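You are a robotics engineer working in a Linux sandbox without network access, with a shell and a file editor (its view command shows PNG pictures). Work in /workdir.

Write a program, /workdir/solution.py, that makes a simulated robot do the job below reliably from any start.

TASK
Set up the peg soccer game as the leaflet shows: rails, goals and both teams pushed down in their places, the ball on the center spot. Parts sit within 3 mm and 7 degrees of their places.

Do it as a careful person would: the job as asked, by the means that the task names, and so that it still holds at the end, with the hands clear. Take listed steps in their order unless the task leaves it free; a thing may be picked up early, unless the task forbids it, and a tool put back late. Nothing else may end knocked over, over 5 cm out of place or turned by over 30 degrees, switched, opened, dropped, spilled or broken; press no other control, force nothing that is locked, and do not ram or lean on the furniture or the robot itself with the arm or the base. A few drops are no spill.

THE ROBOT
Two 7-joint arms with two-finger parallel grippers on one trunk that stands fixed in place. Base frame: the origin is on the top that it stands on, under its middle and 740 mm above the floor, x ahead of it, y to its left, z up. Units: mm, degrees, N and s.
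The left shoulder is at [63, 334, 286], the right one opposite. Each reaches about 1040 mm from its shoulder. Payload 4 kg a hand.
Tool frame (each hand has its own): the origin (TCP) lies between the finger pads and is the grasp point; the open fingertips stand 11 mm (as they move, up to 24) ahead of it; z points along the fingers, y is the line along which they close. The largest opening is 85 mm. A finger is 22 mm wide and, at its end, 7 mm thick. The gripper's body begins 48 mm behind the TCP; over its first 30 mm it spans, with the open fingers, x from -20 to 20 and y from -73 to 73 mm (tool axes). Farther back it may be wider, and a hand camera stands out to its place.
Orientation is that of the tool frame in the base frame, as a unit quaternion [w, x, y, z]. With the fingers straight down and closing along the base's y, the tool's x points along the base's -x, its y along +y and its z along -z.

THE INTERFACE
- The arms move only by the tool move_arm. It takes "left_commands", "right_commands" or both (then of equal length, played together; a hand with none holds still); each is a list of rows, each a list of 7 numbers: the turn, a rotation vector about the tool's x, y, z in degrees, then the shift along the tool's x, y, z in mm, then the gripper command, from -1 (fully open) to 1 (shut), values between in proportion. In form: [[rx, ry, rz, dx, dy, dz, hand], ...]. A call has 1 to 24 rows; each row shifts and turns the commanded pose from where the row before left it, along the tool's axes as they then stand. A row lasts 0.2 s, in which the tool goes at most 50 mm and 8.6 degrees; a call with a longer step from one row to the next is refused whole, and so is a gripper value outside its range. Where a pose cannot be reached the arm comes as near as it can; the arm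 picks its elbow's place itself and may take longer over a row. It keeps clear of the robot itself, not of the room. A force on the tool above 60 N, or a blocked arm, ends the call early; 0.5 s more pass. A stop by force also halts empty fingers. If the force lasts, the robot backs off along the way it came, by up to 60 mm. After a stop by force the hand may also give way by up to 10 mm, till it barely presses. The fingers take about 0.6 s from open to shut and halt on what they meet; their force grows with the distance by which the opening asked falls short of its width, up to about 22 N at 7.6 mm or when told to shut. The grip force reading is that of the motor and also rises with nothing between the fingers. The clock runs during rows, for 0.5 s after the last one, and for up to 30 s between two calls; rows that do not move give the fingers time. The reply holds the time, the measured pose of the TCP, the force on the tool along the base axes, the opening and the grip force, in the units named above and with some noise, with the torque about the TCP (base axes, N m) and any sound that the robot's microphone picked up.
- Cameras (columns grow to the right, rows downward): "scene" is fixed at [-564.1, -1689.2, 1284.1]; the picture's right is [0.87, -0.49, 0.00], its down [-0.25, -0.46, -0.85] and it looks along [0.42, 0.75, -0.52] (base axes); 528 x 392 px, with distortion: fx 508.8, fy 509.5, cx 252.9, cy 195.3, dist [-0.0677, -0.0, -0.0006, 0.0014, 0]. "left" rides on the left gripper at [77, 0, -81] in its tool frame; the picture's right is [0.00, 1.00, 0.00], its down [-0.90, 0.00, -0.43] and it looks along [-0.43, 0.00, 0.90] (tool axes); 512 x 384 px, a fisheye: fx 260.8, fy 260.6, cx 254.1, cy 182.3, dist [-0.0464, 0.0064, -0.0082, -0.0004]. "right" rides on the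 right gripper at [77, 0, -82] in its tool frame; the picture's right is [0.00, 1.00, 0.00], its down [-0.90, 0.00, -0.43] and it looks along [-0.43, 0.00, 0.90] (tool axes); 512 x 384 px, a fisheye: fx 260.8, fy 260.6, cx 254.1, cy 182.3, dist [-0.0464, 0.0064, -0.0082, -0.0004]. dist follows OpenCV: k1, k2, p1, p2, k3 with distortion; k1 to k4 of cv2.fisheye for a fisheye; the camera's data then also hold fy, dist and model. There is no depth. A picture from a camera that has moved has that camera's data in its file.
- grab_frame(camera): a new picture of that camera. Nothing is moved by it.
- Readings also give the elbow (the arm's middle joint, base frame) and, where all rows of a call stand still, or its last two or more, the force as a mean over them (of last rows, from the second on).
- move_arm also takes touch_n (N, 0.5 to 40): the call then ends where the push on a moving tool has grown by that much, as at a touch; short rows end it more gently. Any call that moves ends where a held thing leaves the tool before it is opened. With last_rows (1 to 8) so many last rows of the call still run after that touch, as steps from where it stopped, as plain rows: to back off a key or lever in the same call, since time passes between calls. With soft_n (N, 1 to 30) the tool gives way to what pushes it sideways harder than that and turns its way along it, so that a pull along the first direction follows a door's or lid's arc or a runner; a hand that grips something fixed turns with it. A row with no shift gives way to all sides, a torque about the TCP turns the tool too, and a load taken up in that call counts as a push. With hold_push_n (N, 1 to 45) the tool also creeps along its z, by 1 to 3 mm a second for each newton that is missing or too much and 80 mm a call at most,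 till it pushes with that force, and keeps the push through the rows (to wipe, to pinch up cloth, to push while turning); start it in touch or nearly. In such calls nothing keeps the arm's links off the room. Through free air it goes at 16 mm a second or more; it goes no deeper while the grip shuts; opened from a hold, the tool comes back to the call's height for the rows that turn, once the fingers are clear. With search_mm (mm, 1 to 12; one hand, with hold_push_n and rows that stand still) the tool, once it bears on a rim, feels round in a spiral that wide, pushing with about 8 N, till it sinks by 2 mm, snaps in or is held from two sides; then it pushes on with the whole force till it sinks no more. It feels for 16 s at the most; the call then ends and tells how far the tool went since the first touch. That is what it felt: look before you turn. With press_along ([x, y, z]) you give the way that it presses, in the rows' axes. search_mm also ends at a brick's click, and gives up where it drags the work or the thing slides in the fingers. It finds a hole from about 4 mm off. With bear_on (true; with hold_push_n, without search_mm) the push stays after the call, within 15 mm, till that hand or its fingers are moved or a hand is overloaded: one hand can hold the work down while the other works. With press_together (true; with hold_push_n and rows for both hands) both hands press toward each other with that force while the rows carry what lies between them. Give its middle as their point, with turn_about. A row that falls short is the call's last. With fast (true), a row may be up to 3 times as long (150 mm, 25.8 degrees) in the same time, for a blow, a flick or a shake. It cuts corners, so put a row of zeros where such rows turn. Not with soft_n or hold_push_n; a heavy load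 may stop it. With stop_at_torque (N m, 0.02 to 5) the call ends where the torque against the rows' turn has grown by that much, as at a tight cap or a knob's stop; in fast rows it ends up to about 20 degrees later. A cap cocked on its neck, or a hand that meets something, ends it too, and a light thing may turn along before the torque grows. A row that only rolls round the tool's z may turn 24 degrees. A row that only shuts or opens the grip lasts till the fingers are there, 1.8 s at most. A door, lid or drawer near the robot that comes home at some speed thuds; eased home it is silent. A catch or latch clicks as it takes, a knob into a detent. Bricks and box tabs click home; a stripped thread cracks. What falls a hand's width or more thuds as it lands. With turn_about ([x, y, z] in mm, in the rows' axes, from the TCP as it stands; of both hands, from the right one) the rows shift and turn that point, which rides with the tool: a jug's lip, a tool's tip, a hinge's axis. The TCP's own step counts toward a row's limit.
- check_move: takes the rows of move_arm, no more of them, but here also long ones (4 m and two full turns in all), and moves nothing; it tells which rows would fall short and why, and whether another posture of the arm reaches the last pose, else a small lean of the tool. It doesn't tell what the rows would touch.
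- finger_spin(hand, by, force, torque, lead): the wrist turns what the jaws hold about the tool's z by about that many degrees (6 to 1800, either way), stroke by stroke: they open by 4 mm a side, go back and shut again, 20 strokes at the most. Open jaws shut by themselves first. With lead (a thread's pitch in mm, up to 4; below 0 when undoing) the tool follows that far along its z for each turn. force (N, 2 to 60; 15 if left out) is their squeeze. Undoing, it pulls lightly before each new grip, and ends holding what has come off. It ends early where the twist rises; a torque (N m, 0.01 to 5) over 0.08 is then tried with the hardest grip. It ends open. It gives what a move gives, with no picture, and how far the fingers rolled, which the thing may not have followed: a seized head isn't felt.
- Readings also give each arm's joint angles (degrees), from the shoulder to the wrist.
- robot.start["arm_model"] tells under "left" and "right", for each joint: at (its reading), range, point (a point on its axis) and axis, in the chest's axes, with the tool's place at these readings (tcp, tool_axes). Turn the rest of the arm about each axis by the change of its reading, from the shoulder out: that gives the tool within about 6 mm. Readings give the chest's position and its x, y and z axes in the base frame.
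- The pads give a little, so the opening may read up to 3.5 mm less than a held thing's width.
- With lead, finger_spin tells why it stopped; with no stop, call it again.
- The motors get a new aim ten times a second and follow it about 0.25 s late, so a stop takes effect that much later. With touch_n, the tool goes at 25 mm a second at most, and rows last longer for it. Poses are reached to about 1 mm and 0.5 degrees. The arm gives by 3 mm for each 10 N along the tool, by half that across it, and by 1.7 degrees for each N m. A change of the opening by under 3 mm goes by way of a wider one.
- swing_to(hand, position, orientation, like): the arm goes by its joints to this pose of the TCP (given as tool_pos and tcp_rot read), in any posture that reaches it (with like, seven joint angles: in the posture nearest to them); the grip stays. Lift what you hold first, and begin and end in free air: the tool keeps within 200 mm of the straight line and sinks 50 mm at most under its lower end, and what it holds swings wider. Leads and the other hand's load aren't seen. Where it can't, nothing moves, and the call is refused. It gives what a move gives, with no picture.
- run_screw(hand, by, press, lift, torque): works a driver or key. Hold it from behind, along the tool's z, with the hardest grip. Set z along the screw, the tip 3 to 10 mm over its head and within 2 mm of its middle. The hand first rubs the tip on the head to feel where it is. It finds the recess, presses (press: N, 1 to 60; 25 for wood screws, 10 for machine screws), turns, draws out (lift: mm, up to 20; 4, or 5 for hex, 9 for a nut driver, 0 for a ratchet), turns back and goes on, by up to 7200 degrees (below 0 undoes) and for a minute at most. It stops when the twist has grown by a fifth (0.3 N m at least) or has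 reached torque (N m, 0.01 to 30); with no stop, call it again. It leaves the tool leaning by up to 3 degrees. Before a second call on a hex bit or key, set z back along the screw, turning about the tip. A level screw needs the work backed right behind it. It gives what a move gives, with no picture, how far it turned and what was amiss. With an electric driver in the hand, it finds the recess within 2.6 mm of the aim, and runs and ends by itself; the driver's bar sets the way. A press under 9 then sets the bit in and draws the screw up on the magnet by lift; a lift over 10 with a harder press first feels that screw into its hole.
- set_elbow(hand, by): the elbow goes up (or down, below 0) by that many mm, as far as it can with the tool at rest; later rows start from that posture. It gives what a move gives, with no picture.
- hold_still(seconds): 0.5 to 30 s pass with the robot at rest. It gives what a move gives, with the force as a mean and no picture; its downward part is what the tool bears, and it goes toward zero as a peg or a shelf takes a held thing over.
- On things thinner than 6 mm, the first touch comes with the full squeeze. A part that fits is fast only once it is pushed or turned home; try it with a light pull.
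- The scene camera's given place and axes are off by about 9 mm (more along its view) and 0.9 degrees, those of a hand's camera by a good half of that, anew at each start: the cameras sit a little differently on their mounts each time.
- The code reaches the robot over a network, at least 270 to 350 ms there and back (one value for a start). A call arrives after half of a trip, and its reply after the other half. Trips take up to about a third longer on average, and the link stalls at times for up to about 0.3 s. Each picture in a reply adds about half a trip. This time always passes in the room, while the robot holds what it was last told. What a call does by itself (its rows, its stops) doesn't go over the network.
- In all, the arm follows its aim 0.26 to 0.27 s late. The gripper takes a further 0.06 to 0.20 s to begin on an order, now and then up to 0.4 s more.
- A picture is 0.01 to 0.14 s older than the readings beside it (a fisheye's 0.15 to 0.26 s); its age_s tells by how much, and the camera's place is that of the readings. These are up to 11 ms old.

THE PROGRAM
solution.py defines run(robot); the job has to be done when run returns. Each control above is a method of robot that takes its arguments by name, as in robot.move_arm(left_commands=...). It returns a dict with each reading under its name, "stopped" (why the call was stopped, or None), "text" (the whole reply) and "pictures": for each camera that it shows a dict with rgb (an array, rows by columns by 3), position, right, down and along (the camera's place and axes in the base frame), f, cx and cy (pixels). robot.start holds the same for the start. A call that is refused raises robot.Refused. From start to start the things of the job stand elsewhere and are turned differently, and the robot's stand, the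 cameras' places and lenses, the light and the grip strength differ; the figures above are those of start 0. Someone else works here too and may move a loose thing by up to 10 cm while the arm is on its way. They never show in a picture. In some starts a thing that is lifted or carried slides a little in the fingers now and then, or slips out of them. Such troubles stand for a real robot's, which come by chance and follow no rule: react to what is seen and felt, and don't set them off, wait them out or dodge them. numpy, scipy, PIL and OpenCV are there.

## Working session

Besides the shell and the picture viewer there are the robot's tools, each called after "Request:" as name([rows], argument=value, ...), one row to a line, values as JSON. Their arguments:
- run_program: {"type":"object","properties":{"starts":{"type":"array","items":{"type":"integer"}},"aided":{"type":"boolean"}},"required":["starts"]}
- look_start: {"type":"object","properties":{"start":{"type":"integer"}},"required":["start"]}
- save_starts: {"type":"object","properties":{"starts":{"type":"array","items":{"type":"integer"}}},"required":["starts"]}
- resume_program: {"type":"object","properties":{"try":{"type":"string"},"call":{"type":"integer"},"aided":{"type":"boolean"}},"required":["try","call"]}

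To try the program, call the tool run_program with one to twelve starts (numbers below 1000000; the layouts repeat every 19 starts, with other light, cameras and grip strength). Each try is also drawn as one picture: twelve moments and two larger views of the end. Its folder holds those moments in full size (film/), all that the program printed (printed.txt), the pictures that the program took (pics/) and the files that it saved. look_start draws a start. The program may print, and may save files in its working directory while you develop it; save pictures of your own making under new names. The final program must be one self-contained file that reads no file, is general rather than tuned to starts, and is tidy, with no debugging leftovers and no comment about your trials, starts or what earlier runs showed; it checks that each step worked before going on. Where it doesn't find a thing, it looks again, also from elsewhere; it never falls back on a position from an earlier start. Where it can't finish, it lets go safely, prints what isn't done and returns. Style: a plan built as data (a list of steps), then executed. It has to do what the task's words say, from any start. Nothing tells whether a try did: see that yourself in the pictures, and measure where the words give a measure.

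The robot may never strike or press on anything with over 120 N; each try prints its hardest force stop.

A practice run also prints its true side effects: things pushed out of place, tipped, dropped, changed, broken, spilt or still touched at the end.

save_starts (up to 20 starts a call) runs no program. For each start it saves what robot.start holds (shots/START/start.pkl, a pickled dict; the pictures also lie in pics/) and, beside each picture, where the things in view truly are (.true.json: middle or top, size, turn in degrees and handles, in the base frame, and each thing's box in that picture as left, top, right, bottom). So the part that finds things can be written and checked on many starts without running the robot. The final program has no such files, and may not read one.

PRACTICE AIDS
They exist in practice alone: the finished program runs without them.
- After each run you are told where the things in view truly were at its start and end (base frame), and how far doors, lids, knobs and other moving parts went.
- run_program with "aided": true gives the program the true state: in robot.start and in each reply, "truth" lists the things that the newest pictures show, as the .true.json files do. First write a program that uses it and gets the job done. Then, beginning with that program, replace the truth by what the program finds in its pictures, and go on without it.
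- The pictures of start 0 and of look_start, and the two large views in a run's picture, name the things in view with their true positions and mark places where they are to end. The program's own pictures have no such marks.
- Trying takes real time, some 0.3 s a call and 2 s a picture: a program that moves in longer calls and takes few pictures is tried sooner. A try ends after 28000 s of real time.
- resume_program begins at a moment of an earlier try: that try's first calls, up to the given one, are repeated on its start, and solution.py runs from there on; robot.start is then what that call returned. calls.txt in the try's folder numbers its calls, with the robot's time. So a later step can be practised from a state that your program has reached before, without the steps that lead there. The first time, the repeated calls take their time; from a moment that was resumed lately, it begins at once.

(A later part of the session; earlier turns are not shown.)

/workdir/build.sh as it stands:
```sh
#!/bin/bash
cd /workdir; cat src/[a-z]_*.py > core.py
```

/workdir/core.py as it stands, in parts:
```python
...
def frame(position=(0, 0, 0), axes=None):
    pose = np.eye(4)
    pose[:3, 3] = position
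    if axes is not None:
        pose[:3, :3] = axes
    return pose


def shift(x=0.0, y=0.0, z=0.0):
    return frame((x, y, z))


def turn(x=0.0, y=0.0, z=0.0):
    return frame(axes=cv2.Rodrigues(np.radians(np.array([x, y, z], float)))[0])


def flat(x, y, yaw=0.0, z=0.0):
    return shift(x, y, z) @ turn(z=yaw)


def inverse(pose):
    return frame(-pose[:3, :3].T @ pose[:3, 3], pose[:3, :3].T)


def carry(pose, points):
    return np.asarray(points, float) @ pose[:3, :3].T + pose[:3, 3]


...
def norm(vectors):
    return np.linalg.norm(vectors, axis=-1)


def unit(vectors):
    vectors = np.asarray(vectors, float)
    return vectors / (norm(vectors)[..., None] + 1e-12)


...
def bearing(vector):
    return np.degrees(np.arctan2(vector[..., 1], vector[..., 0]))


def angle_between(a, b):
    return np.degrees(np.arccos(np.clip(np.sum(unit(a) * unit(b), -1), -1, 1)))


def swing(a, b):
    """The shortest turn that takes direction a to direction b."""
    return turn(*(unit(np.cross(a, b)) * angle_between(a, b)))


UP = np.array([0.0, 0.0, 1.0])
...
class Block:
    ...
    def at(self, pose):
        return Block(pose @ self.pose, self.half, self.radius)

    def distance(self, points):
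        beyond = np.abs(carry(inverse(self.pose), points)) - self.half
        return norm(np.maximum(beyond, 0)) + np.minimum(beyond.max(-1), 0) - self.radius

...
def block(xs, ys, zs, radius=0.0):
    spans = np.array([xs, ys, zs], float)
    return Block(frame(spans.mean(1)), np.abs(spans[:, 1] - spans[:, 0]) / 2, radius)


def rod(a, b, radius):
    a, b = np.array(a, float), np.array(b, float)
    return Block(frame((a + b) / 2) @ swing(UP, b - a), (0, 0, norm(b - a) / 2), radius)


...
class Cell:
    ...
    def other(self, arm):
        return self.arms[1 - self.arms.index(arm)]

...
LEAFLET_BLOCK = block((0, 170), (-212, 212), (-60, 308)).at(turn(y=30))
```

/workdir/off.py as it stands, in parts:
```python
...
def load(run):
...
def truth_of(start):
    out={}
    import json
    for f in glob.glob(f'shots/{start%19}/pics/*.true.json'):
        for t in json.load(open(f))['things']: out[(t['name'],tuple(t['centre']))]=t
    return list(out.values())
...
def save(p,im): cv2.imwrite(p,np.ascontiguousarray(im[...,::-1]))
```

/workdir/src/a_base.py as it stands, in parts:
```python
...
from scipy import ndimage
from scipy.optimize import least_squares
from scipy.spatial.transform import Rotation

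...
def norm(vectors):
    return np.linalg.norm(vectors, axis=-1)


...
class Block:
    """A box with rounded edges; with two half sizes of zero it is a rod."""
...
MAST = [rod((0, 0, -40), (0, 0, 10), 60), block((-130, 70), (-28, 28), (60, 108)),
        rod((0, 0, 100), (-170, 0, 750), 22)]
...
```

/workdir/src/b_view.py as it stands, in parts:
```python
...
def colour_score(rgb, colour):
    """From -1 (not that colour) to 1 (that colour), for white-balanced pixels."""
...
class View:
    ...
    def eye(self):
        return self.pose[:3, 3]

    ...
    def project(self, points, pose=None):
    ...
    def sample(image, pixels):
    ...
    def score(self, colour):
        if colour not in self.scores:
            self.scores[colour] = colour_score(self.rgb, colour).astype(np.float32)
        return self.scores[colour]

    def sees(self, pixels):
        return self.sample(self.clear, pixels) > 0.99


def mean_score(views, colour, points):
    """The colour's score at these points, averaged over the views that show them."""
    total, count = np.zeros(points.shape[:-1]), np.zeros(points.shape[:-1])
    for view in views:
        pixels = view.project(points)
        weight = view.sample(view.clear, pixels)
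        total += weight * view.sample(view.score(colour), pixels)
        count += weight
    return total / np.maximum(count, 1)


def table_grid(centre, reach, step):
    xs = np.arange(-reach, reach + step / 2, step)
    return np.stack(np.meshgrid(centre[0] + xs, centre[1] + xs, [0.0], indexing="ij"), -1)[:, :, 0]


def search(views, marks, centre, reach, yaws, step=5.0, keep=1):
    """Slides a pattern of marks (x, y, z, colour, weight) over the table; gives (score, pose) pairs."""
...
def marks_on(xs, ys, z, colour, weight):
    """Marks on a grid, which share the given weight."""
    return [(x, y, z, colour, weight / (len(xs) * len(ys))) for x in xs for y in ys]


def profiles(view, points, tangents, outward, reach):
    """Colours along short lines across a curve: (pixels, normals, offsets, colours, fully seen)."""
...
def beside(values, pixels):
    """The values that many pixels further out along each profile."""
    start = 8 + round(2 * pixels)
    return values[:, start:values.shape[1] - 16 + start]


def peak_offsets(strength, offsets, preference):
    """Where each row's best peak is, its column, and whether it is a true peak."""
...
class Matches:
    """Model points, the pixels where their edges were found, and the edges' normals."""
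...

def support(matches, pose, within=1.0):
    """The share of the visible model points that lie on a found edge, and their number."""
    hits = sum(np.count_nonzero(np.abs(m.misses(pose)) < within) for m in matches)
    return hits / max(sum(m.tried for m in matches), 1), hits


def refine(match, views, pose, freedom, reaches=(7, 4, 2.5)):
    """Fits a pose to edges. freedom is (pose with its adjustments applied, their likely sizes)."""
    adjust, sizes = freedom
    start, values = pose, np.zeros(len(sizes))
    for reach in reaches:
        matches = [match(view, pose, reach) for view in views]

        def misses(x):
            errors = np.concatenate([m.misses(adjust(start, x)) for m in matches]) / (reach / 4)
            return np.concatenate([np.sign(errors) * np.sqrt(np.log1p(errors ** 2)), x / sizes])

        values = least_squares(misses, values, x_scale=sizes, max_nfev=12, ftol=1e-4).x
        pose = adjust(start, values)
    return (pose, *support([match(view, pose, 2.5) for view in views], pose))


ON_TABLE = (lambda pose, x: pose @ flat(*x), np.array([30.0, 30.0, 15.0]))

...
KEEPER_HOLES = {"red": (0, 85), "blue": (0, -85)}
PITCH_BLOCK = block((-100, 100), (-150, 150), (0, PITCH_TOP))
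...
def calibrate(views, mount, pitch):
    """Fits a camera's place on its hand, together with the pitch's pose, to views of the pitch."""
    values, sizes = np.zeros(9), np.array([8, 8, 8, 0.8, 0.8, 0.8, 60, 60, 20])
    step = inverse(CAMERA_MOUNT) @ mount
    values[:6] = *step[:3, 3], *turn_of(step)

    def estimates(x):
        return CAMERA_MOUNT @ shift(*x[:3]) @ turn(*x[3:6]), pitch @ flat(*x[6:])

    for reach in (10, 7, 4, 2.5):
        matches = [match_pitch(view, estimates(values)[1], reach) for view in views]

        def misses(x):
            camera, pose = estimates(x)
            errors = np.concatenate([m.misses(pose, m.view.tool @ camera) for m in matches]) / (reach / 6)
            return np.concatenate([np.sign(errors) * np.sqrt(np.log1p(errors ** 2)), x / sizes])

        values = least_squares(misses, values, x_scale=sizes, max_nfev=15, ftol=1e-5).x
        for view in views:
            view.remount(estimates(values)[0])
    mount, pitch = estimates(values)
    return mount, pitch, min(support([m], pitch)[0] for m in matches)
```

View /workdir/v/m1.png

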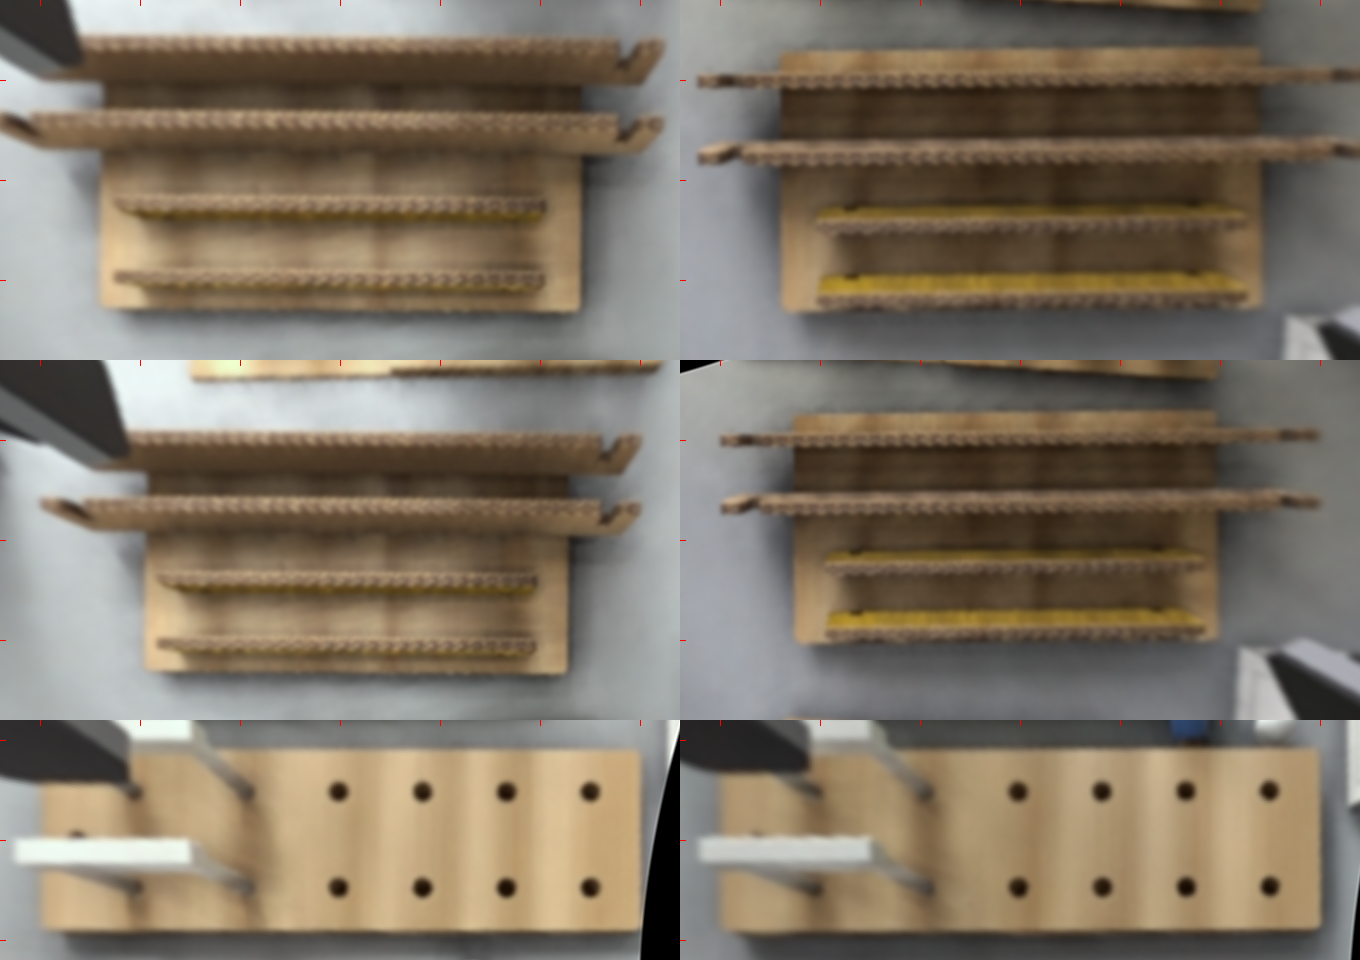

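```bash
cd /workdir; cat > src/c_parts.py <<'E'


# ---------------------------------------------------------------- shapes and their outlines

def cuboid(xs, ys, zs):
    return np.array(list(product(xs, ys, zs)), float)


def turned(profile, x=0.0):
    """Points on a round, upright piece, from pairs of radius and height."""
    angles = np.linspace(0, 2 * np.pi, 28, endpoint=False)
    return np.array([(x + r * np.cos(a), r * np.sin(a), z) for r, z in profile for a in angles])


def sphere(radius, height):
    return turned([(radius * np.sin(a), height - radius * np.cos(a)) for a in np.linspace(0.05, 3.09, 15)])


@dataclass(eq=False)
class Shape:
    """Convex pieces for the eye, the colours that they show, and blocks for the hands to avoid."""
    pieces: list
    colours: tuple
    blocks: list = field(default_factory=list)

    def outline(self, eye, spacing):
        """Points on the silhouette, an angle of spacing apart, with their tangents and outward normals."""
        axes = swing(UP, unit(np.vstack(self.pieces) - eye).mean(0))[:3, :3]
        hulls, found = [], []
        for piece in self.pieces:
            local = (piece - eye) @ axes
            order = cv2.convexHull((1000 * local[:, :2] / np.maximum(local[:, 2:], 1)).astype(np.float32),
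                                   returnPoints=False)[:, 0]
            corners = piece[np.append(order, order[0])]
            normals = unit(np.cross(corners[:-1] - eye, corners[1:] - eye))
            hulls.append((corners, normals * -np.sign(np.sum(normals @ (piece.mean(0) - eye)))))
        for corners, normals in hulls:
            arc = np.append(0, np.cumsum(norm(np.diff(unit(corners - eye), axis=0))))
            steps = np.arange(spacing / 2, arc[-1], spacing)
            side = np.searchsorted(arc, steps) - 1
            points = np.stack([np.interp(steps, arc, corners[:, k]) for k in range(3)], 1)
            probes = unit(points - eye) + 0.004 * normals[side]
            free = np.all([(probes @ other.T).max(1) > 0 for _, other in hulls], 0)
            found.append(np.hstack([points, np.cross(unit(points - eye), normals[side]), normals[side]])[free])
        return np.hsplit(np.vstack(found), 3)

    def matcher(self, blocks=(), held=False):
        """A function that finds this shape's edges in a view, where the blocks do not hide them."""
        size = np.ptp(np.vstack(self.pieces), axis=0).max()

        def match(view, pose, reach):
            spacing = max(2.0, size / 40) / norm(view.eye - pose[:3, 3])
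            points, tangents, outward = self.outline(carry(inverse(pose), view.eye), spacing)
            placed, axes = carry(pose, points), pose[:3, :3].T
            pixels, normals, offsets, colours, seen = profiles(view, placed, tangents @ axes, outward @ axes, reach)
            if held:
                seen = (np.abs(pixels - view.centre) < (200, 160)).all(1)
            seen &= ~hidden(placed, view.eye, blocks)
            own = np.max([colour_score(colours, colour) for colour in self.colours], 0)
            inside, outside = np.maximum(beside(own, -1.5), beside(own, -2.5)), beside(own, 2.5)
            strength = norm(beside(colours, 1) - beside(colours, -1))
            preference = np.clip(inside + 0.7, 0.01, 1) * (2 - outside) * np.exp(-0.7 * (offsets / reach) ** 2)
            where, column, found = peak_offsets(strength, offsets, preference)
            rows = np.arange(len(points))
            found &= seen & (inside[rows, column] > -0.5) & (strength[rows, column] > 11)
            return Matches(view, points[found], (pixels + where[:, None] * normals)[found], normals[found], seen.sum())

        return match


def hidden(points, eye, blocks):
    """Which points have one of the blocks between them and the eye."""
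    result = np.zeros(len(points), bool)
    for item in blocks:
        starts, end = carry(inverse(item.pose), points), carry(inverse(item.pose), eye)
        half = np.maximum(item.half + 0.85 * item.radius, 0.1)
        way = np.where(np.abs(end - starts) < 1e-6, 1e-6, end - starts)
        first, second = (-half - starts) / way, (half - starts) / way
        result |= np.maximum(np.minimum(first, second).max(1), 0) < np.minimum(np.maximum(first, second).min(1), 1)
    return result


# ---------------------------------------------------------------- the kit

def player_shape(colour):
    return Shape([turned([(9, 11), (9, 37), (5.5, 41)]), sphere(7.3, 47)], (colour,),
                 [rod((0, 0, 5), (0, 0, 12), 5), rod((0, 0, 17), (0, 0, 34), 9.5), rod((0, 0, 46), (0, 0, 47), 7.5)])


def rail_shape(boxes, colours, pieces=None):
    return Shape([cuboid(xs, (-3, 3), zs) for xs, zs in pieces or boxes], colours,
                 [block(xs, (-3, 3), zs) for xs, zs in boxes])


LONG_RAIL_SHAPE = rail_shape(
    [((-150, 150), (11, 43)), ((-99, -71), (0, 11)), ((71, 99), (0, 11))], ("wood",),
    [((-130.5, 130.5), (11, 43)), ((-150, 150), (11, 27)), ((-150, -137.5), (11, 43)), ((137.5, 150), (11, 43)),
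     ((-99, -71), (0, 12)), ((71, 99), (0, 12))])
END_RAIL_SHAPE = rail_shape(
    [((-100, 100), (0, 32))], ("wood", "yellow"),
    [((-81.5, 81.5), (0, 32)), ((-100, 100), (16, 32)), ((-100, -88.5), (0, 32)), ((88.5, 100), (0, 32))])
GOAL_SHAPE = Shape([cuboid((-34, 34), (-5, 5), (60, 72))] + [turned([(4, 0), (4, 61)], x) for x in (-28, 28)],
                   ("plain",), [block((-34, 34), (-5, 5), (60, 72))] + [rod((x, 0, 4), (x, 0, 60), 4) for x in (-28, 28)])
BALL_SHAPE = Shape([sphere(10, 10)], ("plain",), [rod((0, 0, 10), (0, 0, 10.1), 10)])


def board_shape(x, y):
    return Shape([cuboid((-x, x), (-y, y), (0, BOARD_TOP))], ("wood",), [block((-x, x), (-y, y), (0, BOARD_TOP))])


BOARD_TOP = 16.0
RACK, STAND = board_shape(120, 66), board_shape(150, 45)
RACK_MARKS = (marks_on(np.linspace(-108, 108, 7), (-56, -30, 0, 30, 56), BOARD_TOP, "wood", 3)
              + marks_on((-142, -130, 130, 142), (17, 51), 32, "wood", 1)
              + marks_on((-132, 132), (-55, -35, -15), BOARD_TOP, "wood", -1)
              + marks_on(np.linspace(-108, 108, 7), (-78, 84), BOARD_TOP, "wood", -1.5))
STAND_MARKS = (marks_on(np.linspace(-140, 140, 9), (-36, 0, 36), BOARD_TOP, "wood", 3)
               + marks_on(np.linspace(-140, 140, 9), (-56, 56), BOARD_TOP, "wood", -2)
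               + marks_on((-161, 161), (-30, 0, 30), BOARD_TOP, "wood", -1))


@dataclass(eq=False)
class Kind:
    """A sort of part. Its frame has z up from the middle of its foot; the fingers close along y."""
    name: str
    shape: Shape
    width: float
    feet: tuple
    depth: float
    play: tuple

    @property
    def round(self):
        return len(self.feet) == 1


LONG_RAIL = Kind("long rail", LONG_RAIL_SHAPE, 6, (-85, 85), 11, (1.6, 0.6))
END_RAIL = Kind("end rail", END_RAIL_SHAPE, 6, (-85, 85), 32, (1.4, 1.4))
GOAL = Kind("goal", GOAL_SHAPE, 10, (-28, 28), 12, (1.0, 1.0))
PLAYERS = {colour: Kind(colour + " player", player_shape(colour), 18, (0,), 11, (1.1, 1.1)) for colour in KEEPER_HOLES}
BALL = Kind("ball", BALL_SHAPE, 20, (0,), 1, (3.0, 3.0))
RACK_PLACES = [(END_RAIL, shift(0, -51, 4)), (END_RAIL, shift(0, -17, 4)),
               (LONG_RAIL, shift(0, 17, 5)), (LONG_RAIL, shift(0, 51, 5))]
GOAL_PLACES = [shift(x, y, 4) for x in (-75, 75) for y in (-24, 24)]


@dataclass(eq=False)
class Part:
    kind: Kind
    pose: np.ndarray

    @property
    def middle(self):
        points = np.vstack(self.kind.shape.pieces)
        return carry(self.pose, (points.min(0) + points.max(0)) / 2)

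    def blocks(self):
        return [item.at(self.pose) for item in self.kind.shape.blocks]


def about(point):
    """Shifts and turns of a pose about one of its own points."""
    return lambda pose, x: pose @ shift(*point) @ shift(*x[:3]) @ turn(*x[3:]) @ shift(*np.negative(point))


def sliding(pose, x):
    """A shift along the table and a turn about the vertical."""
    return shift(x[0], x[1]) @ frame(pose[:3, 3], turn(z=x[2])[:3, :3] @ pose[:3, :3])


# ---------------------------------------------------------------- finding things

def views_of(views, point, blocks=(), count=4):
    """The nearest views that show the point."""
    point = np.reshape(point, (1, 3))
    showing = [view for view in views
               if view.sees(view.project(point))[0] and not hidden(point, view.eye, blocks)[0]]
    return sorted(showing, key=lambda view: norm(view.eye - point[0]))[:count]


def peaks(values, grid, least, apart=5):
    values = cv2.GaussianBlur(values.astype(np.float32), (0, 0), 1)
    spots = np.argwhere((values >= ndimage.maximum_filter(values, apart)) & (values > least))
    return [grid[tuple(spot)] for spot in sorted(spots, key=lambda spot: -values[tuple(spot)])]


def floor_under(point, boards):
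    """The height of the table or board at this point."""
    tops = [2 * item.half[2] for item in boards if item.distance(np.array([point[0], point[1], 8.0])) < 0]
    return max(tops, default=0.0)


def fit_player(kind, views, spot, boards, blocks):
    """Tries the ways a player can rest near the spot; gives (support, pose)."""
    cube = table_grid(spot, 30, 3)[:, :, None] + np.arange(3, 76, 3)[:, None] * UP
    filled = mean_score(views, kind.shape.colours[0], cube) > 0.6
    labels, count = ndimage.label(filled)
    if not count:
        return 0.0, None
    middle = min((cube[labels == k + 1] for k in range(count)),
                 key=lambda blob: norm(blob - spot).min() - len(blob) ** (1 / 3)).mean(0)
    floor, match = floor_under(middle, boards), kind.shape.matcher(blocks)
    upright = [flat(*middle[:2], z=z) for z in ({floor, floor - 11} if floor else {0})]
    results = [refine(match, views, pose, (sliding, np.array([10, 10, 1.0]))) for pose in upright]
    if max(result[1] for result in results) < 0.8:
        tipped = [flat(*middle[:2], yaw, z) @ turn(y=tilt) @ shift(z=-29)
                  for yaw in range(0, 360, 30) for tilt, z in ((90, floor + 9), (50, middle[2]))]
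        freedom = about((0, 0, 27)), np.array([6, 6, 6, 15, 15, 1.0])
        rough = sorted((refine(match, views[:3], pose, freedom, (7,)) for pose in tipped), key=lambda r: -r[1])
        for pose, _, _ in rough[:3]:
            pose, share, hits = refine(match, views, pose, freedom)
            results.append((pose, share - 0.08, hits))
    pose, share, hits = max(results, key=lambda result: result[1])
    return (share if hits > 25 else 0.0), pose


def fit_ball(views, spot, boards, blocks):
    pose = flat(*spot[:2], z=floor_under(spot, boards))
    pose, share, hits = refine(BALL_SHAPE.matcher(blocks), views, pose, (about((0, 0, 10)), np.array([8, 8, 1, 1, 1, 1.0])))
    centre = carry(pose, (0, 0, 10))
    return (share if hits > 15 and mean_score(views, "bright", centre[None])[0] > 0 else 0.0), pose


def find_small_parts(views, centre, reach, boards, blocks):
    """The players and balls within reach of the centre, as (support, part), best first."""
    grid = table_grid(centre, reach, 4.0)
    found = []
    for kind in (*PLAYERS.values(), BALL):
        colour = "bright" if kind is BALL else kind.shape.colours[0]
        heights = (10, 27) if kind is BALL else (9, 30, 48)
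        layers = np.array([mean_score(views, colour, grid + z * UP) for z in heights])
        lifted = grid + np.array(heights)[layers.argmax(0)][..., None] * UP
        for spot in peaks(layers.max(0), lifted, 0.0):
            near = views_of(views, spot, blocks)
            if not near or any(item.distance(spot) < 4 for item in blocks):
                continue
            if any(item.distance(spot) < 4 for _, part in found for item in part.blocks()):
                continue
            share, pose = fit_ball(near, spot, boards, blocks) if kind is BALL else fit_player(kind, near, spot, boards, blocks)
            if share > 0.5 and all(norm(Part(kind, pose).middle - part.middle) > 14 for _, part in found):
                found.append((share, Part(kind, pose)))
    return sorted(found, key=lambda item: -item[0])
E
python3 - <<'E'
import re
p='/workdir/src/b_view.py'; s=open(p).read()
s=s.replace('''            self.scores[colour] = colour_score(self.rgb, colour).astype(np.float32)
''','''            self.scores[colour] = self.white_blobs() if colour == "bright" else colour_score(self.rgb, colour)
''')
s=s.replace('''    def sees(self''','''    def white_blobs(self):
        """Scores small white things that stand out from what is around them."""
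        white = cv2.GaussianBlur(self.rgb.min(2), (0, 0), 1.0)
        around = cv2.morphologyEx(white, cv2.MORPH_OPEN, cv2.getStructuringElement(cv2.MORPH_ELLIPSE, (49, 49)))
        standing_out = np.clip(((white - around) / (around + 30) - 0.12) / 0.08, -1, 1)
        return np.minimum(standing_out, self.score("plain"))

    def sees(self''')
open(p,'w').write(s)
E
./build.sh; cat > t_find.py <<'E'
from off import *
import sys,time
for run in sys.argv[1:]:
    s=int(run.split('start')[1]); views,extra,log=load(run); T=truth_of(s); pitch=extra['pitch']
    t0=time.time()
    out=[]
    boards=[PITCH_BLOCK.at(pitch)]
    sc,rack=search(views,RACK_MARKS,pitch[:2,3],420,range(0,360,4),5.0)[0]
    whole=Shape(RACK.pieces+[carry(p,q) for k,p in RACK_PLACES for q in k.shape.pieces],("wood","yellow"))
    rack,sh,h=refine(whole.matcher(),views_of(views,rack[:3,3]),rack,ON_TABLE)
    rails=[t for t in T if 'rail' in t['name']]; c=np.mean([t['centre'] for t in rails],0)
    out.append(f"rack {sc:.2f} {sh:.2f} {rack[:2,3]-c[:2]} {bearing(rack[:3,0])-rails[0]['yaw']:.1f}")
    sc,stand=search(views,STAND_MARKS,pitch[:2,3],420,range(0,180,4),5.0)[0]
    stand,sh,h=refine(STAND.matcher(),views_of(views,stand[:3,3]),stand,ON_TABLE)
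    out.append(f"stand {sc:.2f} {sh:.2f} {stand[:2,3]} {bearing(stand[:3,0]):.1f}")
    boards+=[RACK.blocks[0].at(rack),STAND.blocks[0].at(stand)]
    goals=[]
    for g in GOAL_PLACES:
        p,sh,h=refine(GOAL_SHAPE.matcher(boards),views_of(views,carry(stand@g,(0,0,50))),stand@g,(sliding,np.array([1,1,1.])),(3,2.5))
        goals.append((sh,p))
    out.append('goals '+str(np.array([g[0] for g in goals])))
    blocks=boards+[LEAFLET_BLOCK.at(pitch@flat(167,0)),block((-900,900),(370,2000),(0,90)).at(pitch)]+[b for sh,p in sorted(goals,key=lambda g:-g[0])[:2] for b in Part(GOAL,p).blocks()]
    t1=time.time()
    found=find_small_parts(views,carry(pitch,(0,-80,0)),420,boards,blocks)
    print(run,' | '.join(out),f'{t1-t0:.1f} {time.time()-t1:.1f}s')
    line=[]
    for sh,p in found:
        cand=[t for t in T if p.kind.name.split()[0] in t['name'] and ('player' in t['name'] or 'ball' in t['name'])]
        t=min(cand,key=lambda t:norm(p.middle-t['centre']))
        e=norm(p.middle-t['centre']); tilt=angle_between(p.pose[:3,2],UP)
        line.append(f"{p.kind.name[:3]} {sh:.2f} e{e:.1f}"+(f" t{tilt:.0f}/{t['tilt']}" if tilt>3 or t['tilt'] and p.kind is not BALL else '')+(f" FALSE{p.middle.round()}" if e>6 else ''))
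    print('   ',len(found),'; '.join(line))
E
python3 t_find.py runs/009_start0 runs/010_start*
```

```text
runs/009_start0 rack 0.80 0.70 [ 0.28 -0.2 ] -0.4 | stand 0.88 0.68 [ 365.05 -234.74] -0.1 | goals [0.79 0.85 0.07 0.07] 2.4 48.9s
    18 red 0.90 e5.7; blu 0.90 e5.7; red 0.88 e5.7; blu 0.88 e5.7; blu 0.87 e5.7; red 0.85 e5.7; bal 0.84 e0.3; red 0.83 e289.0 FALSE[122. -38.  33.]; blu 0.81 e5.7; blu 0.80 e65.3 t108/0 FALSE[ 710. -313.    3.]; bal 0.65 e374.2 FALSE[541.  52.  10.]; bal 0.64 e273.7 FALSE[541. -55.   9.]; bal 0.62 e247.6 FALSE[541. -84.  10.]; blu 0.59 e153.2 t81/0 FALSE[ 789. -356.   -1.]; bal 0.59 e450.9 FALSE[541. 132.  10.]; bal 0.58 e223.8 FALSE[ 541. -111.   10.]; blu 0.57 e27.1 t103/0 FALSE[ 678. -295.   15.]; bal 0.56 e426.8 FALSE[541. 107.  10.]
runs/010_start1 rack 0.79 0.70 [-0.65 -0.11] 0.1 | stand 0.85 0.73 [ 364.89 -234.75] 0.1 | goals [0.64 0.85 0.1  0.17] 2.2 44.1s
    10 blu 0.88 e5.7; blu 0.87 e5.7; bal 0.85 e0.3; red 0.83 e5.7; red 0.83 e5.7; red 0.83 e5.8; bal 0.82 e329.9 FALSE[ 542. -207.    9.]; blu 0.81 e5.7; red 0.77 e5.7; bal 0.71 e329.3 FALSE[541. -54.   9.]
runs/010_start2 rack 0.75 0.70 [0.28 0.56] 0.1 | stand 0.86 0.62 [ 364.86 -234.44] -0.1 | goals [0.72 0.81 0.07 0.11] 2.0 58.6s
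    11 red 0.85 e5.7; blu 0.82 e5.7; blu 0.81 e5.8; blu 0.81 e5.8; bal 0.79 e1.0; blu 0.79 e5.8; red 0.76 e5.7; red 0.72 e5.8; red 0.69 e5.5 t51/52; bal 0.51 e556.2 FALSE[-59.  55.  10.]; bal 0.51 e678.6 FALSE[778. 333.  10.]
runs/010_start4 rack 0.81 0.72 [ 0.05 -0.23] 0.4 | stand 0.81 0.86 [ 365.42 -235.15] -0.0 | goals [0.8  0.86 0.07 0.1 ] 2.0 49.5s
    21 blu 0.91 e5.7; red 0.89 e5.7; blu 0.89 e5.7; red 0.88 e5.7; red 0.86 e5.7; blu 0.84 e5.7; bal 0.81 e1.5; red 0.78 e5.8; red 0.74 e219.2 FALSE[558. -72.  33.]; red 0.73 e66.9 t75/0 FALSE[ 674. -316.    5.]; blu 0.71 e5.7; bal 0.71 e635.1 FALSE[ -8. 305.  10.]; bal 0.67 e419.9 FALSE[541. -78.   9.]; red 0.63 e119.8 t86/0 FALSE[ 721. -345.    5.]; bal 0.63 e406.9 FALSE[ 541. -103.    9.]; blu 0.63 e228.4 FALSE[ 556. -135.   33.]; bal 0.59 e614.8 FALSE[ 14. 291.  10.]; bal 0.58 e524.3 FALSE[ 709. -319.   10.]; bal 0.56 e633.2 FALSE[104. 328.  10.]; bal 0.55 e431.3 FALSE[540. -55.  10.]; bal 0.53 e396.3 FALSE[ 541. -126.    9.]
runs/010_start5 rack 0.79 0.63 [0.01 0.02] 0.2 | stand 0.83 0.73 [ 365.6  -234.35] 0.1 | goals [0.79 0.96 0.07 0.22] 2.1 44.7s
    14 red 0.90 e5.7; red 0.87 e5.8; bal 0.87 e0.3; blu 0.83 e5.6; blu 0.82 e5.7; red 0.82 e5.7; blu 0.78 e5.7; blu 0.78 e5.7; bal 0.65 e319.4 FALSE[ 543. -207.   10.]; bal 0.62 e299.1 FALSE[542. -81.  10.]; red 0.58 e17.7 t33/90 FALSE[ 521. -319.   26.]; bal 0.56 e298.5 FALSE[ 541. -103.   10.]; bal 0.56 e447.9 FALSE[136. 336.  10.]; bal 0.55 e476.9 FALSE[-11. 305.  10.]
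runs/010_start6 rack 0.71 0.72 [-0.11 -0.62] 0.6 | stand 0.86 0.70 [ 365.79 -234.56] 0.2 | goals [0.76 0.86 0.04 0.18] 2.3 42.9s
    10 red 0.89 e5.8; red 0.85 e5.7; red 0.85 e5.7; blu 0.83 e5.8; blu 0.79 e5.7; red 0.74 e5.7; blu 0.72 e5.7; bal 0.72 e0.7; blu 0.62 e5.8 t51/52; bal 0.61 e99.7 FALSE[542. -88.   9.]
runs/010_start7 rack 0.78 0.78 [-0.59 -0.08] 0.5 | stand 0.81 0.79 [ 365.38 -234.68] 0.2 | goals [0.84 0.86 0.11 0.14] 2.3 64.0s
    16 bal 0.98 e0.7; red 0.92 e5.7; red 0.91 e5.8; red 0.90 e5.7; red 0.88 e5.7; blu 0.88 e5.7; blu 0.86 e5.8; blu 0.85 e5.8; blu 0.85 e5.8; blu 0.76 e13.3 t83/0 FALSE[ 534. -334.   22.]; bal 0.64 e263.2 FALSE[541. -86.  10.]; bal 0.63 e336.1 FALSE[541.  53.  10.]; bal 0.62 e542.6 FALSE[ 10. 289.  10.]; bal 0.59 e274.8 FALSE[541. -55.  10.]; bal 0.59 e258.8 FALSE[ 541. -101.    9.]; bal 0.52 e565.7 FALSE[-11. 303.  10.]
runs/010_start8 rack 0.86 0.60 [-0.45 -0.97] 0.3 | stand 0.81 0.68 [ 365.04 -235.27] 0.2 | goals [0.72 0.9  0.07 0.19] 2.2 60.1s
    13 bal 0.91 e0.3; red 0.81 e5.7; red 0.81 e5.7; red 0.79 e5.7; red 0.77 e5.6; blu 0.77 e5.7; blu 0.71 e5.7; blu 0.67 e5.7; blu 0.63 e5.7; bal 0.61 e448.7 FALSE[540. 123.  10.]; bal 0.59 e383.4 FALSE[540.  52.  10.]; bal 0.54 e317.1 FALSE[540. -23.  10.]; bal 0.54 e337.2 FALSE[540.   0.  10.]
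runs/010_start9 rack 0.71 0.79 [-0.68 -0.2 ] 0.5 | stand 0.71 0.66 [ 315.96 -585.15] 0.3 | goals [0.65 0.79 0.11 0.08] 2.1 59.3s
    10 red 0.86 e5.7; red 0.85 e5.7; bal 0.82 e410.8 FALSE[ 491. -151.   10.]; blu 0.78 e5.8; red 0.76 e5.7; blu 0.75 e5.9; bal 0.72 e0.5; blu 0.69 e6.0 FALSE[  56. -615.   33.]; blu 0.64 e6.0; bal 0.52 e338.4 FALSE[ 490. -303.   10.]
```

```bash
cd /workdir; python3 - <<'E'
p='/workdir/src/b_view.py'; s=open(p).read()
a=s.index('def refine('); b=s.index('ON_TABLE =')
s=s[:a]+'''def improve(misses, values, sizes, scale):
    """One robust least-squares step; the values are expected to stay within about their sizes."""
    errors = misses(values)
    slopes = np.stack([(misses(values + step) - errors) / step.max() for step in np.diag(sizes) / 100], 1)
    change = np.zeros(len(values))
    for _ in range(6):
        weighted = slopes.T / (scale ** 2 + (errors + slopes @ change) ** 2)
        change = -np.linalg.solve(weighted @ slopes + np.diag(sizes ** -2.0), weighted @ errors + values / sizes ** 2)
    return values + change


def refine(match, views, pose, freedom, reaches=(7, 4, 2.5)):
    """Fits a pose to edges; gives it with its support. freedom is (how to adjust a pose, by how much)."""
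    adjust, sizes = freedom
    start, values = pose, np.zeros(len(sizes))
    for reach in reaches:
        matches = [match(view, pose, reach) for view in views]

        def misses(x):
            trial = adjust(start, x)
            return np.concatenate([m.misses(trial) for m in matches])

        values = improve(misses, values, np.array(sizes, float), reach / 4)
        pose = adjust(start, values)
    return Fit(pose, *support([match(view, pose, 2.5) for view in views], pose))


'''+s[b:]
s=s.replace('''def support(matches''','''@dataclass
class Fit:
    """A pose, and the share and number of the visible model points that lie on a found edge."""
    pose: np.ndarray
    share: float
    hits: int


def support(matches''').replace('''    """The share of the visible model points that lie on a found edge, and their number."""
''','')
s=s.replace("ON_TABLE = (lambda pose, x: pose @ flat(*x), np.array([30.0, 30.0, 15.0]))",'''def sliding(pose, x):
    """A shift along the table and a turn about the vertical."""
    return shift(x[0], x[1]) @ frame(pose[:3, 3], turn(z=x[2])[:3, :3] @ pose[:3, :3])


def about(point):
    """Shifts and turns of a pose about one of its own points."""
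    there, back = shift(*point), shift(*np.negative(point))
    return lambda pose, x: pose @ there @ shift(*x[:3]) @ turn(*x[3:]) @ back


ON_TABLE = sliding, (20, 20, 10)''')
s=s.replace('''            errors = np.concatenate([m.misses(pose, m.view.tool @ camera) for m in matches]) / (reach / 6)
            return np.concatenate([np.sign(errors) * np.sqrt(np.log1p(errors ** 2)), x / sizes])

        values = least_squares(misses, values, x_scale=sizes, max_nfev=15, ftol=1e-5).x
''','''            return np.concatenate([m.misses(pose, m.view.tool @ camera) for m in matches])

        values = improve(misses, values, sizes, reach / 6)
''').replace("for reach in (10, 7, 4, 2.5):","for reach in (10, 7, 4, 2.5, 2.5):")
s=s.replace('''def mean_score(views, colour, points):
    """The colour's score at these points, averaged over the views that show them."""
    total, count = np.zeros(points.shape[:-1]), np.zeros(points.shape[:-1])
    for view in views:
        pixels = view.project(points)
        weight = view.sample(view.clear, pixels)
        total += weight * view.sample(view.score(colour), pixels)
        count += weight
    return total / np.maximum(count, 1)
''','''def mean_score(views, colour, points, weights=None):
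    """The colour's score at these points, averaged over the views that show them."""
    total, count = np.zeros(points.shape[:-1]), np.zeros(points.shape[:-1])
    for view, weight in zip(views, weights or [1.0] * len(views)):
        pixels = view.project(points)
        weight = weight * view.sample(view.clear, pixels)
        total += weight * view.sample(view.score(colour), pixels)
        count += weight
    return total / (count + 0.3)
''')
open(p,'w').write(s)
p='/workdir/src/a_base.py'; s=open(p).read()
s=s.replace("from scipy.optimize import least_squares\n","")
s=s.replace('''    return np.linalg.norm(vectors, axis=-1)''','''    return np.sqrt(np.einsum("...i,...i", vectors, vectors))''')
open(p,'w').write(s)

p='/workdir/src/c_parts.py'; s=open(p).read()
a=s.index('def about(point)'); b=s.index('# ---------------------------------------------------------------- finding things')
s=s[:a]+s[b:]
s=s.replace('''    """Convex pieces for the eye, the colours that they show, and blocks for the hands to avoid."""
    pieces: list
    colours: tuple
    blocks: list = field(default_factory=list)
''','''    """Convex pieces (points, colours) for the eye, and blocks for the hands to avoid."""
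    pieces: list
    blocks: list

    def __post_init__(self):
        self.points = np.vstack([points for points, _ in self.pieces])
        self.middle = (self.points.min(0) + self.points.max(0)) / 2
        self.size = np.ptp(self.points, axis=0)
        self.colours = sorted({colour for _, colours in self.pieces for colour in colours})
''')
s=s.replace('''"""Points on the silhouette, an angle of spacing apart, with their tangents and outward normals."""
        axes = swing(UP, unit(np.vstack(self.pieces) - eye).mean(0))[:3, :3]
        hulls, found = [], []
        for piece in self.pieces:''','''"""Silhouette points, an angle of spacing apart, their tangents, normals and colour flags."""
        axes = swing(UP, unit(self.points - eye).mean(0))[:3, :3]
        hulls, found = [], []
        for piece, _ in self.pieces:''')
s=s.replace("        for corners, normals in hulls:\n","        for (corners, normals), (_, colours) in zip(hulls, self.pieces):\n")
s=s.replace('''            found.append(np.hstack([points, np.cross(unit(points - eye), normals[side]), normals[side]])[free])
        return np.hsplit(np.vstack(found), 3)''','''            flags = np.tile([colour in colours for colour in self.colours], (len(points), 1))
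            found.append(np.hstack([points, np.cross(unit(points - eye), normals[side]), normals[side], flags])[free])
        return np.hsplit(np.vstack(found), [3, 6, 9])''')
s=s.replace('''        size = np.ptp(np.vstack(self.pieces), axis=0).max()

''','''
''').replace("max(2.0, size / 40)","max(2.0, self.size.max() / 50)").replace("points, tangents, outward = self.outline","points, tangents, outward, flags = self.outline")
s=s.replace("own = np.max([colour_score(colours, colour) for colour in self.colours], 0)","own = np.max([np.where(flags[:, [k]], colour_score(colours, colour), -1)\n                          for k, colour in enumerate(self.colours)], 0)")
a=s.index('def player_shape'); b=s.index('BOARD_TOP = 16.0')
s=s[:a]+'''def player_shape(colour):
    return Shape([(turned([(4, 0), (5, 1), (5, 11)]), ["wood"]), (turned([(9, 11), (9, 37), (5.5, 41)]), [colour]),
                  (sphere(7.3, 47), [colour, "wood"])],
                 [rod((0, 0, 5), (0, 0, 12), 5), rod((0, 0, 17), (0, 0, 34), 9.5), rod((0, 0, 46), (0, 0, 47), 7.5)])


def rail_shape(pieces, colours):
    return Shape([(cuboid(xs, (-3, 3), zs), colours) for xs, zs in pieces],
                 [block(xs, (-3, 3), zs) for xs, zs in pieces])


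def board_shape(x, y):
    return Shape([(cuboid((-x, x), (-y, y), (0, BOARD_TOP)), ["wood"])], [block((-x, x), (-y, y), (0, BOARD_TOP))])


LONG_RAIL_SHAPE = rail_shape([((-130.5, 130.5), (11, 43)), ((-150, 150), (11, 27)), ((-150, -137.5), (11, 43)),
                              ((137.5, 150), (11, 43)), ((-99, -71), (0, 12)), ((71, 99), (0, 12))], ["wood"])
END_RAIL_SHAPE = rail_shape([((-81.5, 81.5), (0, 32)), ((-100, 100), (16, 32)), ((-100, -88.5), (0, 32)),
                             ((88.5, 100), (0, 32))], ["wood", "yellow"])
GOAL_SHAPE = Shape([(points, ["plain"]) for points in (
    cuboid((-34, 34), (-5, 5), (60, 72)), turned([(4, 0), (4, 61)], -28), turned([(4, 0), (4, 61)], 28))],
    [block((-34, 34), (-5, 5), (60, 72)), rod((-28, 0, 4), (-28, 0, 60), 4), rod((28, 0, 4), (28, 0, 60), 4)])
BALL_SHAPE = Shape([(sphere(10, 10), ["plain"])], [Block(shift(z=10), (0, 0, 0), 10)])

'''+s[b:]
s=s.replace('''        points = np.vstack(self.kind.shape.pieces)
        return carry(self.pose, (points.min(0) + points.max(0)) / 2)''','''        return carry(self.pose, self.kind.shape.middle)''')
s=s.replace('''    name: str
    shape: Shape''','''    name: str
    colour: str
    shape: Shape''').replace('Kind("long rail", ','Kind("long rail", "wood", ').replace('Kind("end rail", ','Kind("end rail", "yellow", ').replace('Kind("goal", ','Kind("goal", "bright", ').replace('Kind(colour + " player", ','Kind(colour + " player", colour, ').replace('Kind("ball", ','Kind("ball", "bright", ')
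a=s.index('def fit_player')
s=s[:a]+'''def fit_player(kind, views, spot, boards, blocks):
    """Tries the ways in which a player can rest near the spot."""
    cube = table_grid(spot, 30, 3)[:, :, None] + np.arange(3, 76, 3)[:, None] * UP
    labels, count = ndimage.label(mean_score(views, kind.colour, cube) > 0.5)
    blobs = [cube[labels == k + 1] for k in range(count)] or [spot[None]]
    middle = min(blobs, key=lambda blob: norm(blob - spot).min() - len(blob) ** (1 / 3)).mean(0)
    floor, match = floor_under(middle, boards), kind.shape.matcher(blocks)
    fits = [refine(match, views, flat(*middle[:2], z=z), ON_TABLE) for z in ({floor, floor - 11} if floor else {0})]
    if max(fit.share for fit in fits) < 0.7:
        for tilt, z, freedom, penalty in ((90, floor + 9, ON_TABLE, 0.04),
                                          (50, middle[2], (about((0, 0, 27)), (6, 6, 6, 15, 15, 1)), 0.1)):
            starts = [flat(*middle[:2], yaw, z) @ turn(y=tilt) @ shift(z=-29) for yaw in range(0, 360, 30)]
            rough = max((refine(match, views[:3], pose, freedom, (7, 4)) for pose in starts), key=lambda fit: fit.share)
            fits.append(refine(match, views, rough.pose, freedom))
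            fits[-1].share -= penalty
    return max(fits, key=lambda fit: fit.share)


def fit_ball(kind, views, spot, boards, blocks):
    """Fits the ball's outline, and counts the fit only as far as all around it is darker."""
    pose = flat(*spot[:2], z=floor_under(spot, boards))
    fit = refine(kind.shape.matcher(blocks), views, pose, (about((0, 0, 10)), (8, 8, 0.5, 1, 1, 1)))
    centre, darker = carry(fit.pose, (0, 0, 10)), []
    for view in views:
        rim = carry(fit.pose, kind.shape.outline(carry(inverse(fit.pose), view.eye), 0.01)[0])
        inside, around = (view.sample(view.rgb.min(2), view.project(centre + k * (rim - centre))) for k in (0.5, 1.45))
        darker.append(np.mean(around < 0.9 * np.percentile(inside, 75)))
    fit.share *= np.median(darker) ** 2
    return fit


def find_small_parts(views, centre, reach, boards, blocks):
    """The players and balls within reach of the centre, as (support, part), best first."""
    grid = table_grid(centre, reach, 4.0)
    tall = [item for item in blocks if item.half.max() + item.radius > 45 and item not in boards]
    weights = [np.clip(350 / norm(grid - view.eye), 0, 1) ** 3
               * ~hidden(grid.reshape(-1, 3) + 30 * UP, view.eye, tall).reshape(grid.shape[:2]) for view in views]
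    found = []
    for kind in (*PLAYERS.values(), BALL):
        heights = np.array((10, 27) if kind is BALL else (9, 30, 48))
        layers = np.array([mean_score(views, kind.colour, grid + z * UP, weights) for z in heights])
        for spot in peaks(layers.max(0), grid + heights[layers.argmax(0)][..., None] * UP, 0.1):
            taken = blocks + [item for _, part in found for item in part.blocks()]
            near = views_of(views, spot, taken)
            if not near or any(item.distance(spot) < 3 for item in taken):
                continue
            fit = (fit_ball if kind is BALL else fit_player)(kind, near, spot, boards, taken)
            part = Part(kind, fit.pose)
            if fit.share > 0.45 and fit.hits > 20 and all(item.distance(part.middle) > 5 for item in taken):
                found.append((fit.share, part))
    return sorted(found, key=lambda item: -item[0])
'''
open(p,'w').write(s)
p='t_find.py'; s=open(p).read()
s=s.replace('''whole=Shape(RACK.pieces+[carry(p,q) for k,p in RACK_PLACES for q in k.shape.pieces],("wood","yellow"))''','''whole=Shape(RACK.pieces+[(carry(p,q),c) for k,p in RACK_PLACES for q,c in k.shape.pieces],[])''')
s=s.replace("rack,sh,h=refine(whole.matcher(),views_of(views,rack[:3,3]),rack,ON_TABLE)","f=refine(whole.matcher(),views_of(views,rack[:3,3]),rack,ON_TABLE); rack,sh=f.pose,f.share")
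s=s.replace("stand,sh,h=refine(STAND.matcher(),views_of(views,stand[:3,3]),stand,ON_TABLE)","f=refine(STAND.matcher(),views_of(views,stand[:3,3]),stand,ON_TABLE); stand,sh=f.pose,f.share")
s=s.replace("p,sh,h=refine(GOAL","f=refine(GOAL").replace("goals.append((sh,p))","goals.append((f.share,f.pose))")
s=s.replace("blocks=boards+[LEAF","blocks=boards+MAST+[rod((63,y,0),(63,y,300),48) for y in (334,-334)]+[LEAF")
s=s.replace('''{p.kind.name[:3]} {sh:.2f} e{e:.1f}"''','''{p.kind.name[:3]} {sh:.2f}"+(f" e{e:.1f}" if 1.2<e<6 else '')''')
open(p,'w').write(s)
E
./build.sh; python3 t_find.py runs/009_start0 runs/010_start*
```

```text
runs/009_start0 rack 0.77 0.71 [ 0.26 -0.17] -0.4 | stand 0.85 0.65 [ 365.14 -234.73] -0.1 | goals [0.77 0.85 0.07 0.08] 2.3 30.7s
    9 red 0.89; red 0.89; red 0.89; red 0.87 FALSE[122. -38.  27.]; bal 0.83; blu 0.82; blu 0.80; blu 0.76; blu 0.73
runs/010_start1 rack 0.77 0.68 [-0.61 -0.12] 0.1 | stand 0.82 0.73 [ 364.87 -234.75] 0.1 | goals [0.64 0.85 0.1  0.18] 2.3 44.0s
    9 bal 0.85; red 0.83 e1.3; blu 0.78; red 0.77; red 0.77; red 0.76; blu 0.75; blu 0.72; blu 0.62 t90/90
runs/010_start2 rack 0.72 0.70 [0.26 0.96] -0.1 | stand 0.82 0.64 [ 364.77 -234.42] -0.1 | goals [0.73 0.81 0.08 0.12] 2.4 49.9s
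    9 red 0.85; red 0.79 e1.2; bal 0.78; blu 0.73; blu 0.73; red 0.72 e1.6; red 0.70 t52/52; blu 0.70 e1.4; blu 0.69 e1.5
runs/010_start4 rack 0.77 0.71 [-0.01 -0.19] 0.4 | stand 0.77 0.85 [ 365.4  -235.15] -0.0 | goals [0.79 0.86 0.07 0.1 ] 2.0 33.2s
    9 red 0.84; red 0.83; red 0.81; red 0.81; blu 0.80; blu 0.77; bal 0.77; blu 0.75; blu 0.64
runs/010_start5 rack 0.76 0.65 [-0.02  0.13] 0.2 | stand 0.80 0.73 [ 365.58 -234.37] 0.1 | goals [0.79 0.96 0.07 0.23] 2.1 42.8s
    8 red 0.87; bal 0.87; red 0.85 e1.3; blu 0.78; red 0.77; blu 0.72; blu 0.71; blu 0.70 e1.4
runs/010_start6 rack 0.68 0.73 [-0.22 -0.62] 0.5 | stand 0.83 0.69 [ 365.74 -234.54] 0.2 | goals [0.76 0.86 0.04 0.18] 2.4 35.2s
    9 red 0.86 e1.4; red 0.85; blu 0.77 e1.2; red 0.75; blu 0.74; blu 0.73; red 0.71; bal 0.71; blu 0.57 t51/52
runs/010_start7 rack 0.74 0.76 [-0.46 -0.12] 0.5 | stand 0.78 0.79 [ 365.41 -234.65] 0.2 | goals [0.83 0.86 0.1  0.14] 2.4 27.9s
    9 bal 0.98; red 0.91; red 0.87 e1.4; red 0.87; red 0.87; blu 0.81; blu 0.76 e1.2; blu 0.72 e1.4; blu 0.72 e1.4
runs/010_start8 rack 0.83 0.64 [-0.45 -1.  ] 0.4 | stand 0.78 0.67 [ 365.  -235.3] 0.1 | goals [0.72 0.9  0.08 0.2 ] 2.2 44.2s
    9 bal 0.92; red 0.83; red 0.76; red 0.75; red 0.73; blu 0.71; blu 0.62; blu 0.60; blu 0.59
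runs/010_start9 rack 0.66 0.81 [-0.72 -0.26] 0.4 | stand 0.69 0.66 [ 315.92 -585.16] 0.3 | goals [0.65 0.79 0.11 0.09] 2.2 42.6s
    9 red 0.83; red 0.80; red 0.80; red 0.72; bal 0.72; blu 0.70 e1.6; blu 0.67 e1.4; blu 0.67 e1.9; blu 0.61 e1.4
```

```bash
cd /workdir; python3 -m cProfile -s tottime t_find.py runs/010_start5 | head -24 | cut -c1-150; python3 - <<'E'
from off import *
views,extra,log=load('runs/010_start5')
P=np.array([515,-320,9.]); ims=[]
for v in views_of(views,P,count=8):
    u=v.project(P).round().astype(int); im=np.pad(v.rgb,((40,40),(40,40),(0,0)))[u[1]:u[1]+80,u[0]:u[0]+80]
    ims.append(cv2.resize(im.clip(0,255).astype(np.uint8),None,fx=3,fy=3,interpolation=cv2.INTER_CUBIC)); print(v.eye,v.sample(v.score('red'),v.project(P[None])))
save('v/m2.png',np.hstack(ims))
E
```

```text
runs/010_start5 rack 0.76 0.65 [-0.02  0.13] 0.2 | stand 0.80 0.73 [ 365.58 -234.37] 0.1 | goals [0.79 0.96 0.07 0.23] 2.4 47.5s
    8 red 0.87; bal 0.87; red 0.85 e1.3; blu 0.78; red 0.77; blu 0.72; blu 0.71; blu 0.70 e1.4
         5721508 function calls (5704866 primitive calls) in 51.757 seconds

   Ordered by: internal time

   ncalls  tottime  percall  cumtime  percall filename:lineno(function)
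   258704   14.587    0.000   14.587    0.000 {method 'reduce' of 'numpy.ufunc' objects}
     2867    6.966    0.002   16.690    0.006 core.py:575(hidden)
    19060    2.920    0.000    2.920    0.000 core.py:251(project)
   206492    2.535    0.000    2.670    0.000 core.py:49(carry)
   193140    2.512    0.000    4.969    0.000 core.py:45(inverse)
     2374    1.714    0.001    7.869    0.003 core.py:529(outline)
       15    1.303    0.087    1.303    0.087 {morphologyEx}
   203719    1.231    0.000    1.702    0.000 _twodim_base_impl.py:176(eye)
   203704    0.964    0.000    2.665    0.000 core.py:25(frame)
     6972    0.775    0.000    0.775    0.000 {remap}
     2040    0.725    0.000   23.396    0.011 core.py:554(match)
    10582    0.639    0.000    2.011    0.000 numeric.py:1556(cross)
     2040    0.521    0.000    2.762    0.001 core.py:333(profiles)
    63498    0.480    0.000    0.703    0.000 numeric.py:1420(normalize_axis_tuple)
    41652    0.466    0.000    1.067    0.000 core.py:62(norm)
     2740    0.464    0.000    1.590    0.001 core.py:188(colour_score)
    41652    0.429    0.000    0.429    0.000 {built-in method numpy._core._multiarray_umath.c_einsum}
[ 447.5  -328.12  277.75] [1.]
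[ 618.11 -319.21  277.14] [1.]
[473.98  32.93 218.  ] [1.]
[ 209.58 -182.96  289.62] [1.]
[219.22 -33.62 203.69] [1.]
[226.54  24.74 189.25] [1.]
[289.26 -12.38 373.2 ] [1.]
[293.67  -2.15 388.16] [1.]
```

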